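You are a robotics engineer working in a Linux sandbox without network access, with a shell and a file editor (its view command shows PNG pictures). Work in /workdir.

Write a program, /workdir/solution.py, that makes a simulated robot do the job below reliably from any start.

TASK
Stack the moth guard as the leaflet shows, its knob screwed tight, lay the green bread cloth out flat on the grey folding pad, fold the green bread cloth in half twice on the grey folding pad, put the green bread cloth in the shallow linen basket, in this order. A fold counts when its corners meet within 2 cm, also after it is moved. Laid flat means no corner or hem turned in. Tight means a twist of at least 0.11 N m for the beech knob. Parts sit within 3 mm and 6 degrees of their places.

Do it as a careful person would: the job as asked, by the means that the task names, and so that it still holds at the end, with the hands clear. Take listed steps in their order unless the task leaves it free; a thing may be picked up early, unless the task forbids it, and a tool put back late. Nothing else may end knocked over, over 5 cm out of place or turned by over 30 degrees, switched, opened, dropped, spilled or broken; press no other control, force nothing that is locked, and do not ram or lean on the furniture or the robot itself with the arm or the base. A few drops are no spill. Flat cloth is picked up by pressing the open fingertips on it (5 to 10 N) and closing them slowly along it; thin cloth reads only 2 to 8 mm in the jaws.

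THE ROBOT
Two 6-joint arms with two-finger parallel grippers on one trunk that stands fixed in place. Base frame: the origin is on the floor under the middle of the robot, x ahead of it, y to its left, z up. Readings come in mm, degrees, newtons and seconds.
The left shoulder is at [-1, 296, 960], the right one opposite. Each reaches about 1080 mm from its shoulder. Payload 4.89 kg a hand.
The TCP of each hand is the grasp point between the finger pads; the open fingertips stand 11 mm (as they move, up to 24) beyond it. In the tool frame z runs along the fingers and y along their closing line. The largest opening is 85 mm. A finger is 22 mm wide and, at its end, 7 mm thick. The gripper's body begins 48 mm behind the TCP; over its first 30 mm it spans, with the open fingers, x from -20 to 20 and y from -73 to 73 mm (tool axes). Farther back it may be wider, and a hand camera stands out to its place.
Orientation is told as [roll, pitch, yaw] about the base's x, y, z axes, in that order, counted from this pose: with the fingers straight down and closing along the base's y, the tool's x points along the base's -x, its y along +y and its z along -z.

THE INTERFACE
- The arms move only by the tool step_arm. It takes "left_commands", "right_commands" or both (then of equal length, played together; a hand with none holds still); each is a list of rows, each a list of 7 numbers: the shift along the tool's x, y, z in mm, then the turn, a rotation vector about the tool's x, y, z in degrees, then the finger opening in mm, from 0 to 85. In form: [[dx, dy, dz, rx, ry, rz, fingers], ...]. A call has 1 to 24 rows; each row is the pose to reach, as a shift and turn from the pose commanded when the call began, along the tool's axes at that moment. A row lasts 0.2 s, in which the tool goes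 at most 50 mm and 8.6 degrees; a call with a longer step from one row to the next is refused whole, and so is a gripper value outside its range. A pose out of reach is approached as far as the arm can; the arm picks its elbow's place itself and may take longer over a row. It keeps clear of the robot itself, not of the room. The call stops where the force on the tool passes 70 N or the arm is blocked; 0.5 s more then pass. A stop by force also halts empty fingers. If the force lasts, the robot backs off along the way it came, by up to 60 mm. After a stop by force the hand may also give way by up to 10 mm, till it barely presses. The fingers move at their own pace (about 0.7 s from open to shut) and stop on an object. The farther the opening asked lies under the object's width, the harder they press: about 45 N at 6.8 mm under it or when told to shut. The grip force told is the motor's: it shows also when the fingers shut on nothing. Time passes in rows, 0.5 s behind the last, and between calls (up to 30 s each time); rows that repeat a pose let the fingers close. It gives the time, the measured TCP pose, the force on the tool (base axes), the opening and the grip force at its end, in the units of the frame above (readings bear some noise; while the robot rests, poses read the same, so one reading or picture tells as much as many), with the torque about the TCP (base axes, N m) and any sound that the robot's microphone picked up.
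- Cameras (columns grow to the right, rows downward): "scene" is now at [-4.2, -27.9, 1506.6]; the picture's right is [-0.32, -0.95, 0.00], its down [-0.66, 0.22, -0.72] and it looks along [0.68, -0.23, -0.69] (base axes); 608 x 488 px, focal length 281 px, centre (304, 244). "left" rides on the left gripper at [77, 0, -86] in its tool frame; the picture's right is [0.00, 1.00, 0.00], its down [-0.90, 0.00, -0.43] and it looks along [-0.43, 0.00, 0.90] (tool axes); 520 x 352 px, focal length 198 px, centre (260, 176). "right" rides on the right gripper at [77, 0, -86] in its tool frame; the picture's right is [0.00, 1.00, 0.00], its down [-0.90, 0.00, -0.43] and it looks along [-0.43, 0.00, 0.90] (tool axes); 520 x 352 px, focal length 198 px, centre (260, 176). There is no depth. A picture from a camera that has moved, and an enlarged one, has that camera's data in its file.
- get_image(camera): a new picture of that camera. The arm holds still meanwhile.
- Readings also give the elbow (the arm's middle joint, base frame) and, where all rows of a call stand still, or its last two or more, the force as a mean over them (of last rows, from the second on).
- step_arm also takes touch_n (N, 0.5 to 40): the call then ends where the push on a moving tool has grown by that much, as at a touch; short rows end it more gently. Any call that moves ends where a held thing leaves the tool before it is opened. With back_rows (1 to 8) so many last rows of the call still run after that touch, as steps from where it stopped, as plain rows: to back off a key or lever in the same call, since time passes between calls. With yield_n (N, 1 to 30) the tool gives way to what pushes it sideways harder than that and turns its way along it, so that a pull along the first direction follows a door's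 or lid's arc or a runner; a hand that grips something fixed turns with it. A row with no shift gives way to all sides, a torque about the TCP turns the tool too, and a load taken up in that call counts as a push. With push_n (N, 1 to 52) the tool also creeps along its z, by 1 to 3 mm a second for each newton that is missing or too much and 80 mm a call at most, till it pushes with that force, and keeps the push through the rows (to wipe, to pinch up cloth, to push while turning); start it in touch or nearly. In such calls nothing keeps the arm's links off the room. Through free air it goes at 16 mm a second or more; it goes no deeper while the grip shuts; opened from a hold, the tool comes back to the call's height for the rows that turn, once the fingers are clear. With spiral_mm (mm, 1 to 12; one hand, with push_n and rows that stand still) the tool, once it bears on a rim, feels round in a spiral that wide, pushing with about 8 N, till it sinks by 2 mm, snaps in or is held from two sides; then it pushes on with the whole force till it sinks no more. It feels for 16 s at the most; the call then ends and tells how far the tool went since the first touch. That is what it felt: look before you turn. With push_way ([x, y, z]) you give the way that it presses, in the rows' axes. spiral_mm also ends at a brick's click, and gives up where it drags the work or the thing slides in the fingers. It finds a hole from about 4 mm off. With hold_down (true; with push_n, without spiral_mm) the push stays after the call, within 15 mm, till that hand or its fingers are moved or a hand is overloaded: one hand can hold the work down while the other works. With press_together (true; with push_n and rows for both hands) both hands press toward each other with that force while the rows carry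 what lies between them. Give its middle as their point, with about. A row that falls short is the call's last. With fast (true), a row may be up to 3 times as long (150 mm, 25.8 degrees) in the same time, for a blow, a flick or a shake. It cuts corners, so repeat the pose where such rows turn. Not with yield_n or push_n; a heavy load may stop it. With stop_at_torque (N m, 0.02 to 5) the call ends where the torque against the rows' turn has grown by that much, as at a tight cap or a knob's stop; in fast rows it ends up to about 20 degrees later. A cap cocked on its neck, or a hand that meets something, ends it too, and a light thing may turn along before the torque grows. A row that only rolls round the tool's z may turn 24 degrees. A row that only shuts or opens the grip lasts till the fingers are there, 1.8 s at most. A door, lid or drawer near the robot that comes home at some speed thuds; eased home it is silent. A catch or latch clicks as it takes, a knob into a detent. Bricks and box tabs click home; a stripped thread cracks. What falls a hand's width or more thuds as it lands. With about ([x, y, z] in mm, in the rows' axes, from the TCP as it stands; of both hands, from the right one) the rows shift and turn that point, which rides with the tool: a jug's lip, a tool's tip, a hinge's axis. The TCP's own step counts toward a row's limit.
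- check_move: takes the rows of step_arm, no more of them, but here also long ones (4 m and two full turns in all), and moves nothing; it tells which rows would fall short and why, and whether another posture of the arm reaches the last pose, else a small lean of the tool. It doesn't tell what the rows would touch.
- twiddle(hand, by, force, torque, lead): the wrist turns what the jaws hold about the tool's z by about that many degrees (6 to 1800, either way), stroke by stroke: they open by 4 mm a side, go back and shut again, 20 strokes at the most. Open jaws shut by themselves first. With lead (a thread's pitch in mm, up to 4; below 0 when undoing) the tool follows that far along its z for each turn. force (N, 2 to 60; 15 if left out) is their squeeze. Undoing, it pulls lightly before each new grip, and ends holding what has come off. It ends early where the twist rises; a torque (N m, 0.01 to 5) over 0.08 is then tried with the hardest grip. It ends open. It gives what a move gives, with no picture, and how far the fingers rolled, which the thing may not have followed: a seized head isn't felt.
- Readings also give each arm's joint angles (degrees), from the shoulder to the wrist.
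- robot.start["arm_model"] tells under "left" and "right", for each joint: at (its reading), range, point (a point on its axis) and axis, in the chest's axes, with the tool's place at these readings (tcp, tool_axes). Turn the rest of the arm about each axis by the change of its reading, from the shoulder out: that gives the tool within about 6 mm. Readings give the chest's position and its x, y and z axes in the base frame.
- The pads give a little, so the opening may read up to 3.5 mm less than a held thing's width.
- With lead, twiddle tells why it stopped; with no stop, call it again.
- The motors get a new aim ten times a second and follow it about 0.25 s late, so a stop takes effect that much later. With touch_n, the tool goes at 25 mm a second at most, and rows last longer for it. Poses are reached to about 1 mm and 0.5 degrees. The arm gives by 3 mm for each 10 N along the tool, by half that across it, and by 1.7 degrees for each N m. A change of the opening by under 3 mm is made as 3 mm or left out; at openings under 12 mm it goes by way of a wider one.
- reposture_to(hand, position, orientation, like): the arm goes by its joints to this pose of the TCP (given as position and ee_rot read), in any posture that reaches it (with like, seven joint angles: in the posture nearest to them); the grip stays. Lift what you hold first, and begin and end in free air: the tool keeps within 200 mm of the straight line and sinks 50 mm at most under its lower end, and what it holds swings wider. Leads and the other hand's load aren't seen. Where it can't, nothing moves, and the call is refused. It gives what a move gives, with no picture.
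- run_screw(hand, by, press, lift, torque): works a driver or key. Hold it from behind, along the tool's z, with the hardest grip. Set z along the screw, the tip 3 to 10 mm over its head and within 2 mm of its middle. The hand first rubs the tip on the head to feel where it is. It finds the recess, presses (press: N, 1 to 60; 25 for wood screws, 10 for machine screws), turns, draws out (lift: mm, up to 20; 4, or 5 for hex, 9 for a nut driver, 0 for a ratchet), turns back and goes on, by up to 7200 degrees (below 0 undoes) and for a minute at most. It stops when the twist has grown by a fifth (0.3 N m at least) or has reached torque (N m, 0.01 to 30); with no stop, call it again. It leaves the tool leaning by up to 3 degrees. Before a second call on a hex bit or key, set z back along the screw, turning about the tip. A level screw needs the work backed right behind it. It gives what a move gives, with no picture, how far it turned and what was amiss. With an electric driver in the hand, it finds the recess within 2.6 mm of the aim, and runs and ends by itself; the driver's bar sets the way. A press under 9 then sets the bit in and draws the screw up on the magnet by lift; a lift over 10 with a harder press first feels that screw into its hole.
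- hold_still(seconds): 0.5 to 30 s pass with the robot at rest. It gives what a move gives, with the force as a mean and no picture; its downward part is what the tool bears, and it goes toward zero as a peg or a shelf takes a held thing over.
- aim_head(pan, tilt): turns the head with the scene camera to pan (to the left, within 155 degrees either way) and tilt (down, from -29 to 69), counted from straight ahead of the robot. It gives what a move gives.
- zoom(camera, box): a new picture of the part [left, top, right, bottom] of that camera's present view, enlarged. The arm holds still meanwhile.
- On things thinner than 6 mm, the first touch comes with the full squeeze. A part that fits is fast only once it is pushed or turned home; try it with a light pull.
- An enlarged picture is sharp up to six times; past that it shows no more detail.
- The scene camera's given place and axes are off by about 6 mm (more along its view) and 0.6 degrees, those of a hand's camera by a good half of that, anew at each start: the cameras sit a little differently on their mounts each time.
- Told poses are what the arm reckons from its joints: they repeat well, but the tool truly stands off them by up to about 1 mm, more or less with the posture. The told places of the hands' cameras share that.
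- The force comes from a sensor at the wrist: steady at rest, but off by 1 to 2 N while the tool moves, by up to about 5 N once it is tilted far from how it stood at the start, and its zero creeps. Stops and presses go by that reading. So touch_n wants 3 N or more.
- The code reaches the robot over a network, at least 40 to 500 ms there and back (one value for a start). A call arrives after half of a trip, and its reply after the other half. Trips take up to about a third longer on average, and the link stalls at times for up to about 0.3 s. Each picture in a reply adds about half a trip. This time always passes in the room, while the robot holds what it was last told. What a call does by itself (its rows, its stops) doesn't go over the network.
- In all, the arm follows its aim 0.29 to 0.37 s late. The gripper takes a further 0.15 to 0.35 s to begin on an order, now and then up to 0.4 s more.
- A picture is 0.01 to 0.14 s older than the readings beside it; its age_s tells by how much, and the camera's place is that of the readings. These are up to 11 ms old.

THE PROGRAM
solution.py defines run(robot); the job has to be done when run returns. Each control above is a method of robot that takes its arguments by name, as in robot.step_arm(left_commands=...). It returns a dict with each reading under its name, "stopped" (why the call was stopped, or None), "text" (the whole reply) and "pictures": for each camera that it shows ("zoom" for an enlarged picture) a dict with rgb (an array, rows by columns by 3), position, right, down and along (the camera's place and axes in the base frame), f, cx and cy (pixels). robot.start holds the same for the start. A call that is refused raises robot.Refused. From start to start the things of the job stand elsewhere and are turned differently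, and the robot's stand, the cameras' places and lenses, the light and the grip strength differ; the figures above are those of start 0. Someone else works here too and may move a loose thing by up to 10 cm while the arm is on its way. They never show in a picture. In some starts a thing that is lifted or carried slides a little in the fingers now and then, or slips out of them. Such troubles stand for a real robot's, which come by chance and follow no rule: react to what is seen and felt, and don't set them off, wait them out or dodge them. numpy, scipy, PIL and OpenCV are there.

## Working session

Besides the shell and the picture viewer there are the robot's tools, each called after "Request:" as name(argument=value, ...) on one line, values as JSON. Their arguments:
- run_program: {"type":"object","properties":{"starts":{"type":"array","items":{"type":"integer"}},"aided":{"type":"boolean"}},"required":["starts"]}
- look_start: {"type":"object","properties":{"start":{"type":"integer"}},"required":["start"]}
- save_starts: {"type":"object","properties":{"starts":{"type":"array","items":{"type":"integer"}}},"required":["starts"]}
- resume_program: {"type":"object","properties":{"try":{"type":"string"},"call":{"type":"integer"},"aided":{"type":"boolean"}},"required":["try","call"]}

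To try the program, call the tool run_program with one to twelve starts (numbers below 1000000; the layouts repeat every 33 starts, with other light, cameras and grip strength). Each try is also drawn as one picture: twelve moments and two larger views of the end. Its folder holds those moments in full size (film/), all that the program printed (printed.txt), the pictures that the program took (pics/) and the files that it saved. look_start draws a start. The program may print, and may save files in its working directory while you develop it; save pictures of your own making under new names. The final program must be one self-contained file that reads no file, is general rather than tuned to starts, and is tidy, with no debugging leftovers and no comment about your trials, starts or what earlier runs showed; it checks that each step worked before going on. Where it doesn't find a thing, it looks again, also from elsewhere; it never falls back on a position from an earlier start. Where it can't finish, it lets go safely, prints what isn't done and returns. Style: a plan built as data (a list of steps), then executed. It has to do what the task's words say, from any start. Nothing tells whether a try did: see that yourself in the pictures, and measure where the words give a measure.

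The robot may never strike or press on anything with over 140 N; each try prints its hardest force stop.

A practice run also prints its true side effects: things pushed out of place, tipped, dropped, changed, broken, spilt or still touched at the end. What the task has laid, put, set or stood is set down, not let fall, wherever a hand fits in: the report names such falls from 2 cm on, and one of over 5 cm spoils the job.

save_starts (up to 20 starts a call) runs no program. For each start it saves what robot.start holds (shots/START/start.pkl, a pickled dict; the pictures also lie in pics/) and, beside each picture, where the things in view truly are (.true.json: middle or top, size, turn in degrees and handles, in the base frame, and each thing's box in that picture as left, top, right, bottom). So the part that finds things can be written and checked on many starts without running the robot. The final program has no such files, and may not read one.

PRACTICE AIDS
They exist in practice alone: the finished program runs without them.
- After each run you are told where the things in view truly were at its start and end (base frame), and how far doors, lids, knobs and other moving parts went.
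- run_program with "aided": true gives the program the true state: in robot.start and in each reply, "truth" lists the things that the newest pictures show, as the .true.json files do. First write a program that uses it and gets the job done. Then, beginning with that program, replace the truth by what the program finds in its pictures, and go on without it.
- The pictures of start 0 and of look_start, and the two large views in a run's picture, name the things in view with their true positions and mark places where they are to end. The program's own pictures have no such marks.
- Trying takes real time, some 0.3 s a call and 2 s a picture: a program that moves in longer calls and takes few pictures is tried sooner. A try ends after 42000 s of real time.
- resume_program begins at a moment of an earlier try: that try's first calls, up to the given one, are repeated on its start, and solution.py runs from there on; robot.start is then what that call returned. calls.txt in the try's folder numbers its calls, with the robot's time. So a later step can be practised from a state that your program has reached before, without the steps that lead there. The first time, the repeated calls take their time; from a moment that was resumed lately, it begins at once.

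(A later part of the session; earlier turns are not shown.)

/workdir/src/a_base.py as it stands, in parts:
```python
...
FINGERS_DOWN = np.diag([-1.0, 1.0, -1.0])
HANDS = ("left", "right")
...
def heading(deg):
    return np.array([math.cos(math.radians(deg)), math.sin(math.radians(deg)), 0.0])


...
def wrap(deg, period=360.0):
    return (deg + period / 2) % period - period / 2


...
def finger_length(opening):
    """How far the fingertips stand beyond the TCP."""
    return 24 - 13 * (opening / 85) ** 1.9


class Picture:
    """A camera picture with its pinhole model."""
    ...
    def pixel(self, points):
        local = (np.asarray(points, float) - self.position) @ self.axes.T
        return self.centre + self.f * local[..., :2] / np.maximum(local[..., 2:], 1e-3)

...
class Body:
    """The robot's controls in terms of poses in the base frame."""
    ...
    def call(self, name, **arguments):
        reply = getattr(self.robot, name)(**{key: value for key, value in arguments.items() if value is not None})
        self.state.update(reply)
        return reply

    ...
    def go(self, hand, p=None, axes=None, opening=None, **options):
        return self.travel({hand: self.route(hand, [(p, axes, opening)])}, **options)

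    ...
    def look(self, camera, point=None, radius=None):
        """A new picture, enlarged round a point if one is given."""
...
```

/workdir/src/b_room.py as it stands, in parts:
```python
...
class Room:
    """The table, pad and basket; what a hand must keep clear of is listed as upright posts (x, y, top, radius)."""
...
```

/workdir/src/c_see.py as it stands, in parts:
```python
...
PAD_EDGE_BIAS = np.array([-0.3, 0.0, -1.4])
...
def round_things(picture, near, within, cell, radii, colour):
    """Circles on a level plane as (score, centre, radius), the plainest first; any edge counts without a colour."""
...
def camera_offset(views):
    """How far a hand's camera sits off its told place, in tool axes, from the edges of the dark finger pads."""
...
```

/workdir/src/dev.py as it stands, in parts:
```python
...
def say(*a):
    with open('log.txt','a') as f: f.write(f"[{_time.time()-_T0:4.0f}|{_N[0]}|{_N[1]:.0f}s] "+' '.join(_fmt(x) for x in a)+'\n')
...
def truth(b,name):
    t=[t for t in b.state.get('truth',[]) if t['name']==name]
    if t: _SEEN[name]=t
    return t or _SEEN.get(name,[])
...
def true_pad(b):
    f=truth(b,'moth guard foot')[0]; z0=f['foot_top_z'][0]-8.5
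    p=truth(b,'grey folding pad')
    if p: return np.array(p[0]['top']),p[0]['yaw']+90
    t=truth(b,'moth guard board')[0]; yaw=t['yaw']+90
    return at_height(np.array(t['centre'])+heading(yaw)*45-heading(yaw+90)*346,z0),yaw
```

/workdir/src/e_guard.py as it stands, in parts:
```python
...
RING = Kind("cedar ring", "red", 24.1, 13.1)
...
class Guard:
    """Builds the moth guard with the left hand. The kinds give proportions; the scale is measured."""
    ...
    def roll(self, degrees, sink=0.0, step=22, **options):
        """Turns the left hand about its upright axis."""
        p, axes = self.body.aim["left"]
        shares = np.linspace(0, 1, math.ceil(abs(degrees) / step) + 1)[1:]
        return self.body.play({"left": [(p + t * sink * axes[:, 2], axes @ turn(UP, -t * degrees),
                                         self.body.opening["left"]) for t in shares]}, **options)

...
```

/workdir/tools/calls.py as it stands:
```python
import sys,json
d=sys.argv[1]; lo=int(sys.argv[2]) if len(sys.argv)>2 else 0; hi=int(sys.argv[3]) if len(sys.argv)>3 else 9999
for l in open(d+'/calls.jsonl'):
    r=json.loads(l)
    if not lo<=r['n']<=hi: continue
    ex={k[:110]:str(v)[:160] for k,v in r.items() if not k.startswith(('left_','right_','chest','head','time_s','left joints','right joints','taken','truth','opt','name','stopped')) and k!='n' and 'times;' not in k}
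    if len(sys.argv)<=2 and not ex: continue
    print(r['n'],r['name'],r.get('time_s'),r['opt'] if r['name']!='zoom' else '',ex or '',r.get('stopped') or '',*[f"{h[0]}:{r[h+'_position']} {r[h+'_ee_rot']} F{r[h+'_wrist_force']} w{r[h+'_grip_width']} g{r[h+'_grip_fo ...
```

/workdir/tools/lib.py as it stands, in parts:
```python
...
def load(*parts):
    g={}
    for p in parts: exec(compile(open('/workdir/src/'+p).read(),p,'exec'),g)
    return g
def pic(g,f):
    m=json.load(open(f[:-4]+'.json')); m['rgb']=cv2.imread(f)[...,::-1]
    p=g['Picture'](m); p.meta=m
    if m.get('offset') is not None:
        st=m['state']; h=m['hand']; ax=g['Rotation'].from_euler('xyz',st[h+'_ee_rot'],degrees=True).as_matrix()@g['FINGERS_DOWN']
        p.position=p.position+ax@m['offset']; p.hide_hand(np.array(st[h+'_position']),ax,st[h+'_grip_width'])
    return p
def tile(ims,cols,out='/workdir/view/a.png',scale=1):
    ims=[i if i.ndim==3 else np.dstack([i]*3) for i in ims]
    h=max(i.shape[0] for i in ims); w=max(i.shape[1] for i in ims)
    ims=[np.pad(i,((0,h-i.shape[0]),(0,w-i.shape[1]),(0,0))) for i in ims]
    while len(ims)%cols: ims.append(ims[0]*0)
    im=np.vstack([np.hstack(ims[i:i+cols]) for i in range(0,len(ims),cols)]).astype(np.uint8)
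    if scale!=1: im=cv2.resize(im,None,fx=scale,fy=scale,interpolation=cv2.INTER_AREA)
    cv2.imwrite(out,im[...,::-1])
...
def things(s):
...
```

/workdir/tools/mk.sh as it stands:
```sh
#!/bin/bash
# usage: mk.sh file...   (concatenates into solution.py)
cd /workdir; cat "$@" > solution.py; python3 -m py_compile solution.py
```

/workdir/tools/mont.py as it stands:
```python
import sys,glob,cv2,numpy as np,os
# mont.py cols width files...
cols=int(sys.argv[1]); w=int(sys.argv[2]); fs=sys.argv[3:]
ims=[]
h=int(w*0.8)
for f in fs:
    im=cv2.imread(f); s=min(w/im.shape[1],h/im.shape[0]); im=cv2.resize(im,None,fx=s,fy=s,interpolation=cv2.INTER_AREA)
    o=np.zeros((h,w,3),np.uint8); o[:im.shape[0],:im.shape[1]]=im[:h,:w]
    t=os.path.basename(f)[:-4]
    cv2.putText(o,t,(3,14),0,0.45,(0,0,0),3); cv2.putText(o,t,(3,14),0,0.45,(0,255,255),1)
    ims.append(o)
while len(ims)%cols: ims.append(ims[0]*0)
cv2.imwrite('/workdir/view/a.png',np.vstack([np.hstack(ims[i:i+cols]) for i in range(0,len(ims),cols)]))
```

```bash
cd /workdir && cat > /tmp/t.py <<'E'
import sys; sys.path.insert(0,'tools')
from lib import *
g=load('a_base.py','c_see.py'); globals().update(g)
def view(f,st=None,h=None):
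    m=json.load(open(f[:-4]+'.json')); m['rgb']=cv2.imread(f)[...,::-1]
    p=Picture(m); st=st or m['state']; h=h or m['hand']
    ax=Rotation.from_euler('xyz',st[h+'_ee_rot'],degrees=True).as_matrix()@FINGERS_DOWN
    return p,(np.array(st[h+'_position']),ax),st[h+'_grip_width']
v=view('runs/014_start35/p012_l.png')
st=pickle.load(open(f'shots/35/start.pkl','rb')); h='left'
ax=Rotation.from_euler('xyz',st[h+'_ee_rot'],degrees=True).as_matrix()@FINGERS_DOWN
v0=(Picture(st['pictures'][h]),(np.array(st[h+'_position']),ax),st[h+'_grip_width'])
print(camera_offset([v0]),camera_offset([v]),camera_offset([v0,v]))
ims=[]
for picture,(p,axes),width in (v0,v):
    im=cv2.resize(picture.rgb,None,fx=4,fy=4,interpolation=cv2.INTER_CUBIC); tip=finger_length(width); marks=[]
    for side in (1,-1):
        y=side*width/2
        marks += [(x, y, tip) for x in np.linspace(-10, 10, 12)]
        marks += [(-11, y, tip - back) for back in np.linspace(2, 22, 12)]
        marks += [(11, y + side * out, tip) for out in np.linspace(0.5, 5, 10)]
    for o,c in ((camera_offset([v]),(255,0,0)),(camera_offset([v0,v]),(255,255,0))):
        for q in picture.pixel(p+(np.array(marks)-o+PAD_EDGE_BIAS)@axes.T): cv2.circle(im,tuple(((q+.5)*4).astype(int).tolist()),1,c,-1)
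    ims.append(im[760:1300,440:1640])
tile(ims,1)
E
python3 /tmp/t.py
```

```text
[ 14.4  -6.1 -16.3] [ 1.8 -0.3 -1.5] [ 14.4  -6.3 -16.3]
```

View /workdir/view/a.png

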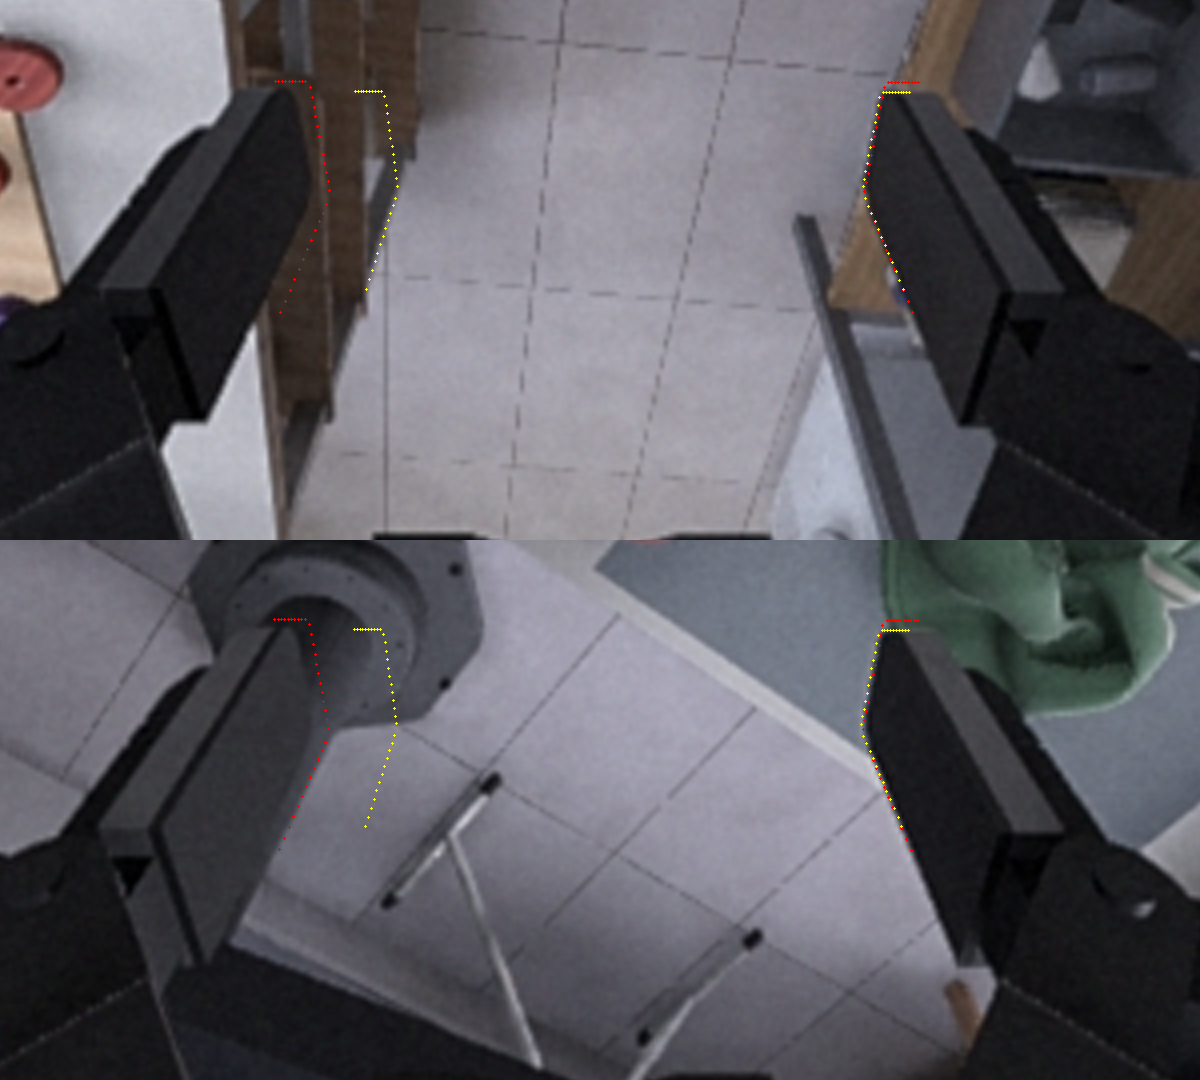

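```bash
cd /workdir && cat exp/g2.py; ls runs | tail -8; cat runs/013*/log.txt | tail -30 | cut -c1-220; python3 -c "
import pickle
st=pickle.load(open('shots/35/start.pkl','rb')); print(st['arm_model']['left']['range'])"; python3 tools/calls.py runs/014_start133 176 185 | cut -c1-330
```

```text
def run(robot):
    b=Body(robot); L='left'
    def st(tag):
        s=b.state; k=truth(b,'beech knob'); f=truth(b,'moth guard foot')
        say(tag,s['left_position'],s['left_ee_rot'][2],'F',s['left_wrist_force'],'M',str(s['left_moment']),'w',s['left_grip_width'],*[f"{t['centre']} y{t['yaw']} t{t['tilt']}" for t in k+f],'rel',wrap(k[0]['yaw']-f[0]['yaw']) if k and f else '')
    b.look(L); st('start')
    def roll(deg,step=20,**kw):
        p,ax=b.aim[L]; n=math.ceil(abs(deg)/step)
        return b.play({L:[(p,turn(UP,deg*(i+1)/n)@ax,b.opening[L]) for i in range(n)]},**kw)
    for i in range(9):
        p,ax=b.aim[L]
        rows=[(p,turn(UP,-4*(k+1))@ax,0) for k in range(6)]
        b.play({L:rows+rows[-1:]*3},push_n=8); st('more'); say({k:v for k,v in b.state.items() if 'left_mean' in k})
    b.go(L,opening=42); st('open'); b.look(L); say(truth(b,'beech knob'))
    r=b.call('twiddle',hand=L,by=60,torque=0.2); st('tw'); say(r['text'][-500:])
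010_start0
010_start12
010_start3
011_start12
012_start12
013_start12
014_start133
014_start35
[ 427|5|395s] more [803.8,89.8,907.7] -45.40 F [0.5,0.2,6.7] M [-0.01, -0.05, 0.06] w 27.60 [804.0, 90.0, 892.0] y-54.0 t0 [804.0, 90.0, 821.0] y-55.0 t0 rel 1.00
[ 427|5|395s] {'left_mean force': [0.07, -0.11, 7.37]}
[ 444|6|397s] more [803.9,89.6,907.5] -69.20 F [0.3,-0.8,8.2] M [0.05, -0.05, 0.08] w 27.60 [804.0, 89.0, 892.0] y-78.0 t0 [804.0, 89.0, 821.0] y-77.0 t0 rel -1.00
[ 444|6|397s] {'left_mean force': [0.48, -0.52, 8.04]}
[ 460|7|400s] more [803.8,89.8,907.5] -93.50 F [-1.6,0.1,8.5] M [0.08, -0.09, 0.06] w 27.60 [804.0, 90.0, 892.0] y-101.0 t0 [804.0, 90.0, 821.0] y-101.0 t0 rel 0.00
[ 460|7|400s] {'left_mean force': [-1.09, -0.05, 7.98]}
[ 478|8|402s] more [803.9,89.6,907.2] -117.20 F [-0.2,-0.5,8.7] M [0.03, -0.04, 0.08] w 27.60 [804.0, 89.0, 892.0] y-125.0 t0 [804.0, 89.0, 821.0] y-124.0 t0 rel -1.00
[ 478|8|402s] {'left_mean force': [-0.46, -0.53, 8.05]}
[ 495|9|405s] more [803.7,89.7,907] -141.50 F [0.2,-0.9,8.2] M [0.03, -0.03, 0.09] w 27.60 [804.0, 90.0, 892.0] y-149.0 t0 [804.0, 90.0, 821.0] y-147.0 t0 rel -2.00
[ 495|9|405s] {'left_mean force': [0.39, -0.76, 7.83]}
[ 512|10|407s] more [803.5,89.7,906.5] -165.40 F [0.5,-0.1,6.9] M [-0.03, 0.08, 0.07] w 27.60 [803.0, 90.0, 892.0] y-172.0 t0 [803.0, 90.0, 821.0] y-170.0 t0 rel -2.00
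[ 512|10|407s] {'left_mean force': [0.17, -0.36, 7.49]}
[ 520|11|409s] open [803.7,89.7,906.5] -165.50 F [0,0.2,-0.2] M [-0.03, 0.0, 0.0] w 42.00 [803.0, 90.0, 892.0] y-172.0 t0 [803.0, 90.0, 821.0] y-171.0 t0 rel -1.00
[ 521|12|409s] [{'name': 'beech knob', 'centre': [803.0, 90.0, 892.0], 'size': [28.0, 28.0, 23.0], 'yaw': -172.0, 'tilt': 0, 'foot_top_z': [880.0, 903.0]}]
[ 573|13|423s] tw [803.7,89.9,906.7] -164.40 F [0.5,-0.1,0.2] M [0.01, 0.08, 0.01] w 41.30 [804.0, 90.0, 892.0] y128.0 t0 [804.0, 90.0, 821.0] y130.0 t0 rel -2.00
[ 573|13|423s] .1, 1237.0]
right_position: [450.0, -560.3, 1100.1]
right_ee_rot: [0.1, 0.0, -0.1]
right_wrist_force: [-0.4, -0.2, 0.0]
right_mean force: [-0.56, -0.14, 0.04]
right_moment: [0.03, -0.07, 0.0]
right_grip_width: 85.2
right_grip_force: 0.2
right_joint angles: [-38.7, -13.4, 0.0, 108.0, 94.5, 89.9, -38.5]
right_elbow: [-13.0, -353.0, 1372.9]
chest position: [-0.0, -0.0, 960.1]
chest axes: [[1.0, 0.0, 0.0], [0.0, 1.0, 0.0], [0.0, 0.0, 1.0]]
head pan, tilt: [-8.7, 43.9]
fingers rolled: 60.0
strokes: 1
[[-170.0, 170.0], [-95.0, 112.0], [0.0, 0.0], [2.0, 164.0], [-66.0, 273.0], [-170.0, 170.0], [-175.0, 175.0]]
176 step_arm 337.1 {}   l:[755.5,-49.5,956.9] [0.0,0.0,121.2] F[-0.2,0.7,0.3] w28.9 g40.2 r:[693.8,-81.2,826.9] [-0.2,-49.0,25.0] F[0.0,-0.7,-0.4] w85.1 g0.1
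177 step_arm 341.0 {'touch_n': 4}   l:[755.5,-49.4,956.8] [0.0,0.0,121.2] F[-0.2,0.9,0.4] w28.9 g39.3 r:[744.0,-58.0,771.3] [-0.2,-48.9,25.0] F[0.1,-0.3,0.8] w85.1 g0.0
178 step_arm 343.0 {}   l:[755.4,-49.4,957.0] [0.0,0.0,121.2] F[-0.3,0.6,0.4] w28.9 g39.7 r:[743.6,-58.1,772.1] [0.0,-49.0,25.0] F[-3.0,0.2,2.8] w67.0 g39.4
179 step_arm 345.4 {}   l:[755.2,-49.3,957.2] [0.0,0.1,41.1] F[-1.1,0.9,0.3] w28.9 g40.2 r:[743.8,-58.1,772.1] [0.0,-49.0,25.1] F[-2.1,0.3,3.1] w67.0 g39.7
180 zoom None   
181 step_arm 347.5 {}   l:[755.3,-49.2,957.1] [-0.1,0.0,121.1] F[0.0,0.9,1.4] w28.9 g40.0 r:[743.9,-58.1,772.1] [0.0,-49.0,25.0] F[-1.9,0.4,2.8] w67.0 g39.7
182 zoom None   
183 step_arm 348.7 {}   l:[754.4,-53.0,933.3] [-0.1,0.0,121.0] F[-0.2,0.9,0.5] w28.9 g39.7 r:[744.0,-58.2,772.1] [0.0,-49.0,25.0] F[-1.4,0.2,3.5] w67.0 g39.8
184 step_arm 351.1 {'touch_n': 3}  stopped in row 9 (left hand): the force on the tool changed by as much as was asked; the commanded pose now lies on the row's line, as far along as the tool got l:[754.6,-53.2,927.4] [-0.1,0.0,121.0] F[0.2,0.3,1.1] w28.9 g39.8 r:[744.1,-58.2,771.9] [0.0,-49.0,25.0] F[-0.3,0.5,1.2] w67.0 g39.4
185 get_image None {'camera': 'left'}  
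```

```bash
cd /workdir && cat > exp/g4.py <<'E'
def run(robot):
    b=Body(robot); L='left'; room=Room(b); G=Guard(room,[RING])
    b.opening={'left':0,'right':0}
    def st(tag,look=False):
        if look: b.look('right')
        s=b.state; k=truth(b,'beech knob'); f=truth(b,'moth guard foot')
        say(tag,s['left_position'],s['left_joint angles'][6],'F',s['left_wrist_force'],'M',str(s['left_moment']),'w',s['left_grip_width'],'R',s['right_wrist_force'],str(s['right_moment']),*([f"{t['centre']} y{t['yaw']} t{t['tilt']}" for t in k+f] if look else []))
    st('start',True)
    width=b.width(L)
    axis=b.aim[L][0].copy()
    for i in range(12):
        j=b.state['left_joint angles'][6]
        deg=-(165-j)
        t0=b.state['time_s']
        r=G.roll(deg,sink=-deg/360,stop_at_torque=0.07)
        st(f'stroke {deg:.0f}',True)
        if r['stopped']:
            say(r['stopped']); break
        b.go(L,opening=width+9); st('open')
        G.roll(330)
        b.go(L,opening=0); st('shut')
    r=b.call('twiddle',hand=L,by=240,torque=0.17,lead=1); st('tw',True); say(r['text'][-300:])
    r=b.call('twiddle',hand=L,by=240,torque=0.17,lead=1); st('tw',True); say(r['text'][-300:])
E
tools/mk.sh src/a_base.py src/c_see.py src/b_room.py src/e_guard.py src/dev.py exp/g4.py; python3 - <<'E'
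import json
for l in open('/workdir/runs/014_start133/calls.jsonl'):
    r=json.loads(l)
    if r['n'] in (179,181): print(r['left_ee_rot'],r['left_joint angles'])
E
```

```text
[0.0, 0.1, 41.1] [24.8, 52.3, 0.0, 40.6, 93.0, 89.9, 65.9]
[-0.1, 0.0, 121.1] [24.8, 52.3, 0.0, 40.7, 93.1, 90.0, 145.9]
```

```bash
cd /workdir && sed -i 's/deg=-(165-j)/deg=-(165+j)/' exp/g4.py && cat >> src/dev.py <<'E'
_init=Body.__init__
def _init2(self,robot):
    for h in HANDS:
        if h not in robot.start['pictures']: robot.start['pictures'][h]=robot.get_image(camera=h)['pictures'][h]
    _init(self,robot)
Body.__init__=_init2
E
tools/mk.sh src/a_base.py src/c_see.py src/b_room.py src/e_guard.py src/dev.py exp/g4.py
```

```text
(no output)
```

Request:
resume_program(try="014_start133", call=184, aided=true)

```text
start 133: the program ran to its end; ended at 474 s after 49 calls; force stops 0; side effects: mg board is still touched; mg foot is still touched; picture: runs/016_start133/film.png
truly, at the start (base frame, mm): moth guard foot middle [755.0, -52.0, 826.0], turned -96.0 degrees; cedar ring middle [656.0, 106.0, 759.0], turned -96.0 degrees; lavender capsule middle [810.0, 90.0, 763.0], turned -96.0 degrees; cedar ring middle [648.0, 25.0, 759.0], turned -96.0 degrees; lavender capsule middle [830.0, 20.0, 763.0], turned -113.0 degrees; cedar ring middle [731.0, 70.0, 759.0], turned -100.0 degrees; lavender capsule middle [899.0, -4.0, 763.0], turned -137.0 degrees; cedar ring middle [602.0, -71.0, 758.0], turned -119.0 degrees; beech knob middle [830.0, -76.0, 765.0], turned -18.0 degrees; green bread cloth middle [743.0, -308.0, 766.0], its own corners [[853.0, -276.0, 748.0], [780.0, -382.0, 745.0], [641.0, -352.0, 754.0], [775.0, -201.0, 751.0]], 26%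 lying open; basket top [799.0, -687.0, 749.0], turned -90.0 degrees; moth guard board middle [762.0, 14.0, 748.0], turned -96.0 degrees
truly, at the end (base frame, mm): moth guard foot middle [755.0, -53.0, 826.0], turned -95.0 degrees; cedar ring middle [756.0, -52.0, 882.0], turned -117.0 degrees; lavender capsule middle [755.0, -53.0, 793.0], turned -91.0 degrees; cedar ring middle [755.0, -53.0, 846.0], turned -91.0 degrees; lavender capsule middle [755.0, -53.0, 828.0], turned -133.0 degrees; cedar ring middle [755.0, -53.0, 775.0], turned -134.0 degrees; lavender capsule middle [755.0, -52.0, 864.0], turned -170.0 degrees; cedar ring middle [755.0, -53.0, 811.0], turned -128.0 degrees; beech knob middle [755.0, -53.0, 901.0], turned 90.0 degrees; green bread cloth middle [743.0, -308.0, 766.0], its own corners [[853.0, -276.0, 748.0], [780.0, -382.0, 745.0], [641.0, -352.0, 754.0], [775.0, -201.0, 751.0]], 26% lying open; moth guard board middle [762.0, 14.0, 748.0], turned -96.0 degrees; clothes peg board middle [859.0, 39.0, 428.0], turned -92.0 degrees; moth guard leaflet middle [1102.0, -219.0, 876.0], turned -93.0 degrees
```

```bash
cd /workdir && grep -v "^right_\|^chest\|^head" runs/016_start133/log.txt | cut -c1-260
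```

```text
[ 633|1|351s] start [754.6,-53.1,927.2] 146.10 F [0.2,0.3,1.1] M [-0.06, -0.01, -0.02] w 28.90 R [-0.3,0.5,1.2] [0.04, -0.03, -0.04] [755.0, -53.0, 910.0] y64.0 t0 [755.0, -53.0, 826.0] y-96.0 t0
[ 674|3|356s] stroke -311 [754.4,-53.3,926.7] -164.70 F [-0.8,0.2,0.6] M [-0.02, -0.1, -0.02] w 28.90 R [-1.7,-0.7,0.2] [0.08, 0.0, 0.0] [755.0, -53.0, 910.0] y113.0 t0 [755.0, -53.0, 826.0] y-96.0 t0
[ 688|4|357s] open [754.4,-53.4,926.8] -164.70 F [-0.9,0.2,0.8] M [-0.03, -0.1, -0.02] w 37.70 R [-1.3,-0.4,-0.1] [0.07, -0.04, -0.03]
[ 731|6|363s] shut [754.7,-53.3,927] 165.30 F [0.3,1.3,1.8] M [-0.11, -0.01, -0.04] w 29.60 R [-1.2,-0.5,-0.2] [0.08, -0.05, -0.03]
[ 786|8|368s] stroke -330 [754.9,-53.2,926] -165.10 F [-0.3,0.4,1] M [-0.06, -0.02, -0.03] w 29.60 R [-1,-0.6,-0.5] [0.08, -0.08, -0.02] [755.0, -53.0, 907.0] y143.0 t0 [755.0, -53.0, 826.0] y-96.0 t0
[ 799|9|370s] open [754.9,-53.2,926.1] -165.20 F [-0.5,0.5,1] M [-0.07, -0.05, -0.05] w 37.70 R [-0.6,-0.8,-0.3] [0.1, -0.01, 0.03]
[ 844|11|376s] shut [754.7,-53.1,925.3] 165.00 F [0,0.6,0.7] M [-0.06, -0.03, -0.02] w 29.60 R [-0.8,-0.3,-0.5] [0.07, -0.04, -0.04]
[ 884|13|380s] stroke -330 [754.9,-53.1,924.2] -164.80 F [0.4,0.7,0.6] M [-0.08, 0.07, -0.04] w 29.60 R [-0.3,-0.4,0.1] [0.08, 0.02, -0.01] [755.0, -53.0, 906.0] y173.0 t0 [755.0, -53.0, 826.0] y-96.0 t0
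[ 897|14|382s] open [754.9,-53.1,924.3] -164.80 F [0.6,0.7,0.8] M [-0.1, 0.09, -0.05] w 38.10 R [-0.4,-0.6,0.6] [0.06, 0.08, 0.03]
[ 940|16|387s] shut [755,-53,924.6] 165.20 F [-0.1,0.3,0.6] M [-0.03, 0.0, -0.01] w 29.20 R [-0.4,-0.5,0.3] [0.07, 0.05, 0.0]
[ 981|18|391s] stroke -330 [755,-53,923.7] -165.30 F [0.2,0.4,0.5] M [-0.06, 0.06, 0.0] w 29.20 R [-0.7,-0.2,0.3] [0.04, 0.01, -0.02] [755.0, -53.0, 905.0] y-158.0 t0 [755.0, -53.0, 826.0] y-96.0 t0
[ 992|19|392s] open [755,-53,923.7] -165.30 F [0.2,0.1,0.3] M [-0.04, 0.05, -0.02] w 37.70 R [-0.2,-0.5,0.4] [0.09, 0.06, 0.02]
[1038|21|398s] shut [754.9,-53,924.4] 164.80 F [0.4,0.5,1.1] M [-0.06, 0.05, -0.04] w 29.60 R [-0.3,-0.7,0.2] [0.09, 0.03, 0.03]
[1086|23|403s] stroke -330 [755.2,-52.8,923.3] -165.30 F [-0.1,0.7,3.6] M [-0.07, 0.02, -0.02] w 29.60 R [0.1,-0.4,0] [0.07, 0.06, 0.0] [755.0, -53.0, 904.0] y-128.0 t0 [755.0, -53.0, 826.0] y-96.0 t0
[1098|24|405s] open [755,-52.7,922.8] -164.90 F [-0.2,0.3,0.9] M [-0.06, 0.0, -0.03] w 37.70 R [-0.4,-0.8,0.5] [0.1, 0.04, 0.02]
[1140|26|410s] shut [755.1,-53,923.3] 165.10 F [0.1,1.3,1.3] M [-0.09, -0.04, -0.01] w 29.60 R [-0.3,-0.4,0.9] [0.05, 0.07, 0.0]
[1184|28|414s] stroke -330 [754.9,-52.8,922.4] -165.20 F [1.1,0.1,0.3] M [-0.07, 0.09, -0.01] w 29.60 R [-0.9,0,0.4] [-0.07, -0.18, -0.03] [755.0, -53.0, 904.0] y-98.0 t0 [755.0, -53.0, 826.0] y-96.0 t0
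[1197|29|416s] open [754.9,-52.8,922.5] -165.20 F [0.3,0.7,0.7] M [-0.1, 0.06, -0.02] w 38.10 R [-0.1,-0.3,0.1] [0.08, 0.03, 0.02]
[1245|31|421s] shut [755.1,-52.8,922.1] 164.80 F [-0.3,0.3,1] M [-0.02, -0.04, -0.02] w 29.20 R [-0.5,-0.1,0.2] [0.05, 0.01, 0.0]
[1290|33|426s] stroke -330 [754.7,-53.1,921.3] -165.00 F [0.6,1.6,0.1] M [0.1, -0.11, -0.02] w 29.20 R [-1.1,-0.6,0.3] [0.05, 0.08, -0.03] [755.0, -53.0, 903.0] y-68.0 t0 [755.0, -53.0, 826.0] y-96.0 t0
[1302|34|428s] open [754.7,-53,921.3] -165.20 F [-0.3,0.5,0.2] M [-0.07, -0.03, -0.06] w 37.70 R [-0.7,-0.8,0.1] [0.07, 0.02, 0.01]
[1346|36|433s] shut [754.8,-53.3,921.2] 164.90 F [0.5,0.3,0.3] M [-0.05, -0.05, -0.02] w 29.60 R [-0.9,-1.2,-0.6] [0.16, -0.02, 0.02]
[1385|38|437s] stroke -330 [755.1,-53,920.3] -165.00 F [0,1,0.7] M [-0.13, 0.07, -0.02] w 29.60 R [-0.4,-1.3,0.4] [0.23, 0.2, 0.07] [755.0, -53.0, 902.0] y-38.0 t0 [755.0, -53.0, 826.0] y-96.0 t0
[1396|39|438s] open [754.7,-52.9,920.3] -165.00 F [-0.1,0.5,1] M [-0.06, 0.0, -0.03] w 37.70 R [-0.3,-1.1,0.2] [0.1, 0.05, 0.05]
[1441|41|444s] shut [754.9,-53.1,920.6] 165.20 F [0.5,1,0.5] M [-0.13, -0.09, -0.01] w 29.60 R [0.1,-1,-0.1] [0.17, 0.06, 0.06]
[1472|43|448s] stroke -330 [754.8,-52.9,920] -48.70 F [-0.1,1.5,0.8] M [-0.13, 0.04, -0.12] w 29.60 R [-0.4,-1.1,0.7] [0.08, 0.04, 0.11] [755.0, -53.0, 901.0] y109.0 t0 [755.0, -53.0, 826.0] y-95.0 t0
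[1472|43|448s] stopped in row 11 (left hand): the torque grew by the amount asked; the commanded pose is now the measured one
[1535|45|460s] tw [755.3,-53.1,920] -55.90 F [0,0.7,1] M [-0.08, 0.04, -0.02] w 44.00 R [-0.2,-0.9,-0.2] [0.11, 0.03, 0.1] [755.0, -53.0, 901.0] y103.0 t0 [755.0, -53.0, 826.0] y-95.0 t0
[1535|45|460s] [15.7, 53.8, 0.0, 101.0, 203.4, 83.0, -6.2]
fingers rolled: 8.0
strokes: 2
stopped: the twist at the wrist rose to the torque asked for
[1603|47|474s] tw [755.1,-53.2,920.3] -66.90 F [-0.1,0.4,0.6] M [-0.05, 0.01, -0.03] w 44.00 R [-0.9,-1.1,0.2] [0.11, -0.02, 0.02] [755.0, -53.0, 901.0] y90.0 t0 [755.0, -53.0, 826.0] y-95.0 t0
[1603|47|474s] [15.7, 53.8, 0.0, 101.0, 203.4, 83.0, -6.2]
fingers rolled: 8.0
strokes: 2
stopped: the twist at the wrist rose to the torque asked for
```

```bash
cd /workdir && cat > /tmp/t.py <<'E'
import sys; sys.path.insert(0,'tools')
from lib import *
g=load('a_base.py','c_see.py'); globals().update(g)
p=pic(g,'runs/014_start133/p152_lz.png')
im=p.rgb.copy()
for sc,c,r in round_things(p,np.array([760,15,763.]),290,1.4,(13.5,15.8),None)[:8]:
    q=p.pixel(c).astype(int); cv2.putText(im,f'{sc:.2f}',tuple(q.tolist()),0,0.4,(255,0,0),1); print(round(sc,2),c.round(),r)
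ims=[im,pic(g,'runs/014_start133/p154_lz.png').rgb,pic(g,'runs/014_start133/p156_lz.png').rgb]
k=things(11)['beech knob'][0]; print(k)
for s in (11,44,77,110):
  for c in ('left','right'):
    t=[x for x in json.load(open(f'shots/{s}/pics/000_{c}.true.json'))['things'] if x['name']=='beech knob']
    if t:
        b=t[0]['box'] if 'box' in t[0] else None; print(s,c,t[0])
im=cv2.imread('runs/016_start133/film.png')[...,::-1]; print(im.shape)
ims.append(cv2.resize(im[-im.shape[0]*2//5:],(520,200)))
tile(ims,2)
E
python3 /tmp/t.py
```

```text
0.66 [1026.  -64.  763.] 15.46
0.64 [835. -80. 763.] 13.5
0.4 [765. -60. 763.] 13.5
0.4 [859. 275. 763.] 13.5
0.38 [546.  29. 763.] 15.46
0.38 [890. 273. 763.] 14.48
0.38 [ 757. -185.  763.] 13.5
0.38 [733. -84. 763.] 13.5
{'name': 'beech knob', 'centre': [968.0, -34.0, 756.0], 'size': [31.0, 31.0, 26.0], 'yaw': -100.0, 'tilt': 72, 'foot_top_z': [734.0, 777.0], 'box': [409, 251, 424, 263]}
11 left {'name': 'beech knob', 'centre': [968.0, -34.0, 756.0], 'size': [31.0, 31.0, 26.0], 'yaw': -100.0, 'tilt': 72, 'foot_top_z': [734.0, 777.0], 'box': [218, 253, 229, 265]}
11 right {'name': 'beech knob', 'centre': [968.0, -34.0, 756.0], 'size': [31.0, 31.0, 26.0], 'yaw': -100.0, 'tilt': 72, 'foot_top_z': [734.0, 777.0], 'box': [409, 251, 424, 263]}
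44 left {'name': 'beech knob', 'centre': [968.0, -34.0, 756.0], 'size': [31.0, 31.0, 26.0], 'yaw': -100.0, 'tilt': 72, 'foot_top_z': [734.0, 777.0], 'box': [204, 263, 217, 278]}
44 right {'name': 'beech knob', 'centre': [968.0, -34.0, 756.0], 'size': [31.0, 31.0, 26.0], 'yaw': -100.0, 'tilt': 72, 'foot_top_z': [734.0, 777.0], 'box': [380, 246, 390, 253]}
77 left {'name': 'beech knob', 'centre': [968.0, -34.0, 756.0], 'size': [31.0, 31.0, 26.0], 'yaw': -100.0, 'tilt': 72, 'foot_top_z': [734.0, 777.0], 'box': [206, 265, 218, 278]}
77 right {'name': 'beech knob', 'centre': [968.0, -34.0, 756.0], 'size': [31.0, 31.0, 26.0], 'yaw': -100.0, 'tilt': 72, 'foot_top_z': [734.0, 777.0]}
110 left {'name': 'beech knob', 'centre': [968.0, -34.0, 756.0], 'size': [31.0, 31.0, 26.0], 'yaw': -100.0, 'tilt': 72, 'foot_top_z': [734.0, 777.0], 'box': [209, 255, 220, 268]}
110 right {'name': 'beech knob', 'centre': [968.0, -34.0, 756.0], 'size': [31.0, 31.0, 26.0], 'yaw': -100.0, 'tilt': 72, 'foot_top_z': [734.0, 777.0]}
(1000, 1280, 3)
```

View /workdir/view/a.png

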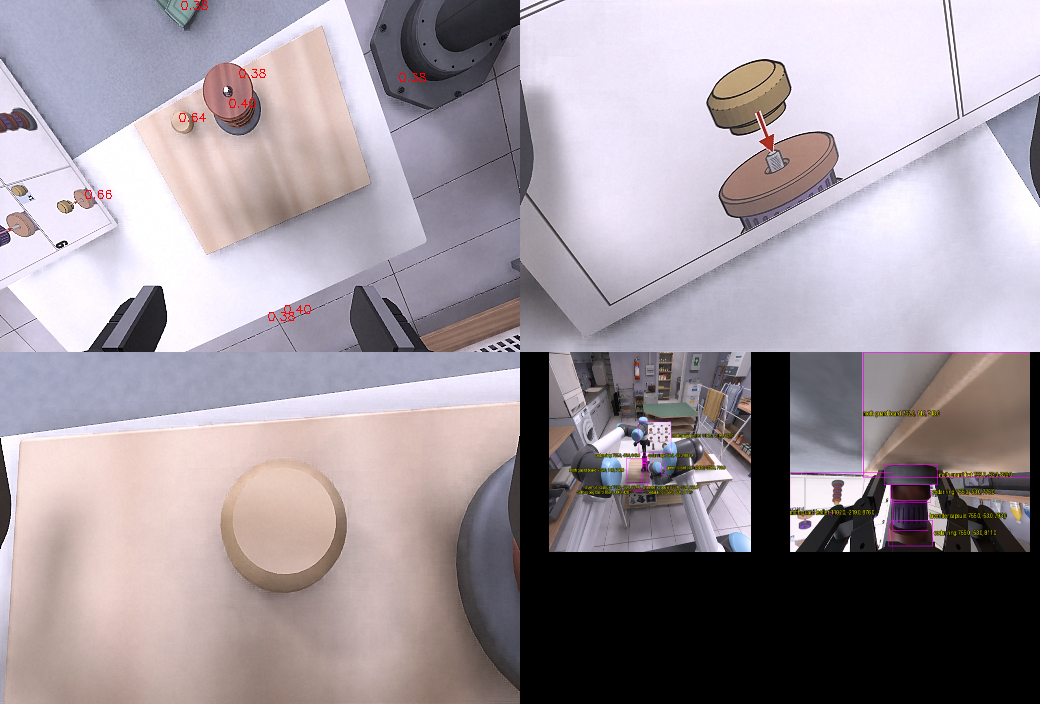

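```bash
cd /workdir && cat > /tmp/t.py <<'E'
import sys; sys.path.insert(0,'tools')
from lib import *
g=load('a_base.py','c_see.py'); globals().update(g)
out=[]
for s in range(33):
    T=things(s); t=T['moth guard board'][0]; yaw=t['yaw']+90
    pc=np.array(t['centre'])+heading(yaw)*45-heading(yaw+90)*346
    if 'grey folding pad' in T: pc=np.array(T['grey folding pad'][0]['top'])
    loc=lambda p:[int((np.array(p)-pc)@heading(yaw)),int((np.array(p)-pc)@heading(yaw+90))]
    P=np.array([loc(x['centre']) for n in ('cedar ring','lavender capsule','beech knob') for x in T.get(n,[])])
    l=T.get('moth guard leaflet',[None])[0]
    out.append(f"{s} L{loc(l['centre']) if l else None} {int(wrap(l['yaw']-t['yaw'])) if l else ''} far{P[P[:,0].argmax()].tolist()} ymin{P[:,1].min()}".replace(', ',','))
    if s==1: print(l)
print('; '.join(out))
E
python3 /tmp/t.py
```

```text
NoneTraceback (most recent call last):
  File "/tmp/t.py", line 6, in <module>
    T=things(s); t=T['moth guard board'][0]; yaw=t['yaw']+90
                   ~^^^^^^^^^^^^^^^^^^^^
KeyError: 'moth guard board'
```

```bash
cd /workdir && sed -i "s/T=things(s); t=T\['moth guard board'\]\[0\]; yaw=t\['yaw'\]+90/T=things(s); t=(T.get('moth guard board') or T.get('grey folding pad') or [None])[0]\n    if t is None: continue\n    yaw=t['yaw']+90/" /tmp/t.py && python3 /tmp/t.py
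```

```text
NoneTraceback (most recent call last):
  File "/tmp/t.py", line 9, in <module>
    pc=np.array(t['centre'])+heading(yaw)*45-heading(yaw+90)*346
                ~^^^^^^^^^^
KeyError: 'centre'
```

```bash
cd /workdir && sed -i "s/np.array(t\['centre'\])+heading/np.array(t.get('centre',[0,0,0]))+heading/" /tmp/t.py && python3 /tmp/t.py; grep -h -o '{"name": "moth guard leaflet"[^}]*}' runs/*/p*.json | cut -c1-170 | sed 's/"box.*//' | sort | uniq -c | sort -rn | head -12
```

```text
None
0 LNone  far[96,331] ymin265; 1 LNone  far[93,342] ymin244; 2 LNone  far[68,350] ymin225; 3 LNone  far[82,327] ymin225; 4 LNone  far[85,266] ymin236; 5 LNone  far[73,425] ymin227; 6 LNone  far[65,427] ymin266; 7 LNone  far[95,250] ymin250; 8 LNone  far[96,328] ymin269; 10 LNone  far[98,270] ymin270; 11 LNone  far[133,256] ymin256; 12 LNone  far[107,341] ymin259; 13 LNone  far[91,432] ymin268; 14 LNone  far[100,429] ymin245; 16 LNone  far[93,306] ymin233; 17 LNone  far[98,342] ymin241; 18 LNone  far[91,375] ymin240; 20 LNone  far[72,349] ymin267; 21 LNone  far[74,423] ymin251; 22 LNone  far[82,337] ymin225; 23 LNone  far[92,349] ymin258; 24 LNone  far[108,314] ymin230; 25 LNone  far[83,336] ymin246; 26 LNone  far[68,435] ymin257; 27 LNone  far[89,244] ymin223; 28 LNone  far[65,350] ymin242; 29 LNone  far[74,427] ymin234; 30 LNone  far[87,331] ymin239; 32 LNone  far[74,389] ymin272
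     53 {"name": "moth guard leaflet", "centre": [1127.0, -154.0, 876.0], "size": [420.0, 193.0, 265.0], "yaw": -74.0, "tilt": 0, "foot_top_z": [743.0, 1008.0]}
     39 {"name": "moth guard leaflet", "centre": [1062.0, -401.0, 875.0], "size": [420.0, 193.0, 265.0], "yaw": -111.0, "tilt": 0, "foot_top_z": [742.0, 1007.0]}
     38 {"name": "moth guard leaflet", "centre": [1102.0, -219.0, 876.0], "size": [420.0, 193.0, 265.0], "yaw": -93.0, "tilt": 0, "foot_top_z": [744.0, 1009.0]}
     17 {"name": "moth guard leaflet", "centre": [1136.0, -219.0, 872.0], "size": [420.0, 193.0, 265.0], "yaw": -87.0, "tilt": 0, "foot_top_z": [739.0, 1004.0]}
     11 {"name": "moth guard leaflet", "centre": [1161.0, -125.0, 883.0], "size": [420.0, 193.0, 265.0], "yaw": -82.0, "tilt": 0, "foot_top_z": [750.0, 1015.0]}
      9 {"name": "moth guard leaflet", "centre": [1152.0, -286.0, 867.0], "size": [420.0, 193.0, 265.0], "yaw": -84.0, "tilt": 0, "foot_top_z": [735.0, 1000.0]}
      6 {"name": "moth guard leaflet", "centre": [1104.0, -184.0, 868.0], "size": [420.0, 193.0, 265.0], "yaw": -90.0, "tilt": 0, "foot_top_z": [735.0, 1000.0]}
      4 {"name": "moth guard leaflet", "centre": [1120.0, -214.0, 870.0], "size": [420.0, 193.0, 265.0], "yaw": -68.0, "tilt": 0, "foot_top_z": [737.0, 1003.0]}
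      1 {"name": "moth guard leaflet", "centre": [1096.0, -304.0, 876.0], "size": [420.0, 193.0, 265.0], "yaw": -103.0, "tilt": 0, "foot_top_z": [743.0, 1009.0]}
```

```bash
cd /workdir && cat exp/e4.py; ls runs | grep 009; cat runs/009_start0/log.txt 2>/dev/null | cut -c1-200 | head -40
```

```text
def lean_for(b,h,tip,yaw,lo=0,toward=None):
    for lean in range(lo,80,3):
        ax=tool_axes(yaw,lean,toward)
        if b.reach[h].margin(tip-22*ax[:,2],ax)>3: return lean
    say('unreachable',h,tip,yaw); return 66
def radial(b,h,p): return bearing(p-b.reach[h].base)
def view(b,h,p,beta,dist=170,lean=70):
    ax=tool_axes(beta,lean)
    b.go(h,p-heading(beta)*dist+UP*60,ax,85)
    b.look(h); b.call('zoom',camera=h,box=[130,30,390,206])
def side_grasp(b,h,p,beta,lean=75,op=70):
    ax=tool_axes(beta,lean)
    b.travel({h:[(p-110*ax[:,2],ax,op),(p-8*ax[:,2],ax,op)]},pace=30)
    b.look(h); cloth(b,'at')
    b.go(h,opening=0); brief(b,h,'air'); b.look(h)
def run(robot):
    b=Body(robot)
    ref=Picture(robot.start['pictures']['scene'])
    c=cloth(b)
    ctr=np.array(truth(b,'green bread cloth')[0]['centre'])
    mid,pyaw=true_pad(b); z0=mid[2]
    ex,ey=heading(pyaw),heading(pyaw+90)
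    H=mid-ex*100+ey*60
    bl=radial(b,'left',H); br=radial(b,'right',H)
    b.travel({'left':[(at_height(H-heading(bl)*260,z0+260),tool_axes(bl,70),85)],'right':[(at_height(ctr,z0+150),tool_axes(0),60)]})
    b.go('right',at_height(ctr,z0+55))
    b.go('right',opening=0); brief(b,'right','heap')
    b.go('right',at_height(H,z0+560),tool_axes(br,15))
    zoom_at(b,'scene',ref,at_height(H,z0+330),300); c=cloth(b,'hang')
    i=np.argmin(c[:,2])
    view(b,'left',c[i],bl+25); view(b,'left',c[i],bl-10); c=cloth(b)
    side_grasp(b,'left',c[i]+UP*20,bl-10)
    d=heading(bl-10); span=min(norm(b.aim['left'][0]-b.aim['right'][0])-60,220)
    b.travel({'left':[(at_height(H-d*40,z0+400),tool_axes(bl-10,60),None)],'right':[(at_height(H+d*(span-40),z0+400),tool_axes(br+30,10),None)]})
    zoom_at(b,'scene',ref,at_height(H,z0+330),300)
    b.go('right',opening=85)
    b.travel({'left':[(at_height(H,z0+600),tool_axes(bl,60),None)],'right':[(at_height(H-heading(75)*230,z0+300),tool_axes(75,60),None)]})
    zoom_at(b,'scene',ref,at_height(H,z0+370),300); c=cloth(b,'hangL'); b.look('left')
    i=np.argmin(c[:,2])
    for be in(70,45,20): view(b,'right',c[i]+UP*30,be,lean=62)
    c=cloth(b)
    side_grasp(b,'right',c[i]+UP*20,45,lean=62)
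    b.travel({'left':[(at_height(H-d*150,z0+450),None,None)],'right':[(at_height(H+d*80,z0+450),tool_axes(45,20),None)]})
    zoom_at(b,'scene',ref,at_height(H,z0+330),300);cloth(b,'diag')
    b.go('left',opening=85)
    b.travel({'left':[(at_height(H-d*230,z0+280),tool_axes(bl-10,70),None)],'right':[(at_height(H,z0+540),tool_axes(45,10,br),None)]})
    for yaw in(45,0,-45,-90):
        b.go('right',axes=tool_axes(yaw,10,br),spin=23)
        b.look('left'); b.call('zoom',camera='left',box=[130,30,390,206]); c=cloth(b,f'turn {yaw}')
    p=b.aim['right'][0]; i=np.argmin(c[:,2]); j=max([(i+1)%4,(i+3)%4],key=lambda j:norm((c[j]-p)[:2]))
    yaw=wrap(-90+bearing(-d)-bearing(c[j]-p)); yaw=np.clip(yaw,br-165,br+165)
    b.travel({'right':[(None,tool_axes((yaw-90)/2,10,br),None),(None,tool_axes(yaw,10,br),None)]},spin=23)
    b.call('hold_still',seconds=0.5); b.look('left'); c=cloth(b,'B')
    side_grasp(b,'left',c[j]+UP*18+d*15,bl-10)
    zoom_at(b,'scene',ref,at_height(H,z0+330),300)
    def both(m,half,z,yaw_):
        o={}
        for h,sg in(('left',1),('right',-1)):
            tip=at_height(m+sg*half*heading(yaw_+90),z)
            y=yaw_-40*sg; ax=tool_axes(y,lean_for(b,h,tip,y,30))
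            o[h]=(tip-22*ax[:,2],ax,None)
        return o
    def move(seq,**kw): return b.travel({h:[x[h] for x in seq] for h in HANDS},**kw)
    b.go('right',axes=tool_axes(40,10,br),spin=23)
    yaw=pyaw+5; m=mid+ey*15
    move([both(m-ex*80,115,z0+420,yaw)])
    zoom_at(b,'scene',ref,at_height(m,z0+200),300); c=cloth(b,'two')
    move([both(m-ex*80,155,z0+420,yaw)],touch_n=3,pace=5)
    for h in HANDS: brief(b,h,'stretch')
    tips=[b.aim[h][0]+22*b.aim[h][1][:,2] for h in HANDS]; half=norm(tips[0]-tips[1])/2-4; say('half',half)
    zoom_at(b,'scene',ref,at_height(m,z0+200),300); c=cloth(b,'two')
    e=heading(yaw)
    move([both(m+e*130,half,z0+340,yaw)],pace=30)
    zoom_at(b,'scene',ref,at_height(m,z0+100),300); c=cloth(b,'far')
    move([both(m+e*x,half,z0+z,yaw) for x,z in((110,300),(20,210),(-70,110),(-165,25))],pace=25)
    zoom_at(b,'scene',ref,at_height(m,z0+100),300); c=cloth(b,'down')
    b.travel({h:[(None,None,40)] for h in HANDS})
    b.travel({h:[(b.aim[h][0]+UP*60-e*30,None,None)] for h in HANDS})
    b.travel({'left':[(np.array([430,60,1000.]),tool_axes(-45,55),85)],'right':[(at_height(mid+[10,0,0],z0+360),tool_axes(0,-3),85)]})
    b.call('zoom',camera='right',box=[100,0,420,216]); c=cloth(b,'flat')
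009_start12
009_start27
009_start28
009_start3
```

```bash
cd /workdir && python3 tools/mont.py 5 300 $(ls runs/009_start27/p*_sz.png | head -5) $(ls runs/009_start12/p*_sz.png | head -5) $(ls runs/009_start27/p*_[lr]z.png | head -5) $(ls runs/009_start12/p*_[lr]z.png | head -5); grep -h "flat\|down" runs/00[6-9]*/log.txt | cut -c1-170
```

```text
[ 475|51|120s] down open 0.26 top 805.00 [[899,-348,736],[1005,-455,749],[707,-482,771],[950,-441,737]] sides [151,300,248,106]
[ 488|56|130s] flat open 0.27 top 802.00 [[899,-348,736],[1005,-456,750],[701,-485,743],[949,-443,738]] sides [151,305,251,107]
[ 338|67|77s] down open 0.75 top 804.00 [[879,33,746],[605,-47,780],[704,-347,749],[972,-284,744]] sides [287,317,275,330]
[ 351|71|84s] flat open 0.84 top 788.00 [[879,33,746],[591,-37,744],[678,-345,744],[972,-284,744]] sides [296,320,300,330]
[ 368|67|87s] down open 0.38 top 801.00 [[877,-22,736],[669,-116,735],[714,-389,746],[638,-114,780]] sides [228,276,287,259]
[ 382|71|93s] flat open 0.44 top 788.00 [[877,-22,736],[669,-113,736],[708,-408,736],[627,-114,777]] sides [227,297,307,269]
[ 432|67|99s] down open 0.53 top 813.00 [[973,-104,751],[927,-308,760],[670,-268,751],[657,-65,785]] sides [209,260,206,320]
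[ 454|71|107s] flat open 0.63 top 794.00 [[974,-104,751],[924,-310,760],[671,-266,751],[629,-63,751]] sides [212,256,207,347]
[ 291|67|77s] down open 0.10 top 1292.00 [[741,-156,923],[701,-71,1098],[725,-197,1182],[806,-173,961]] sides [198,153,236,77]
[ 307|71|85s] flat open 0.22 top 820.00 [[771,-148,740],[785,-24,744],[772,-295,740],[793,-251,740]] sides [124,271,48,105]
```

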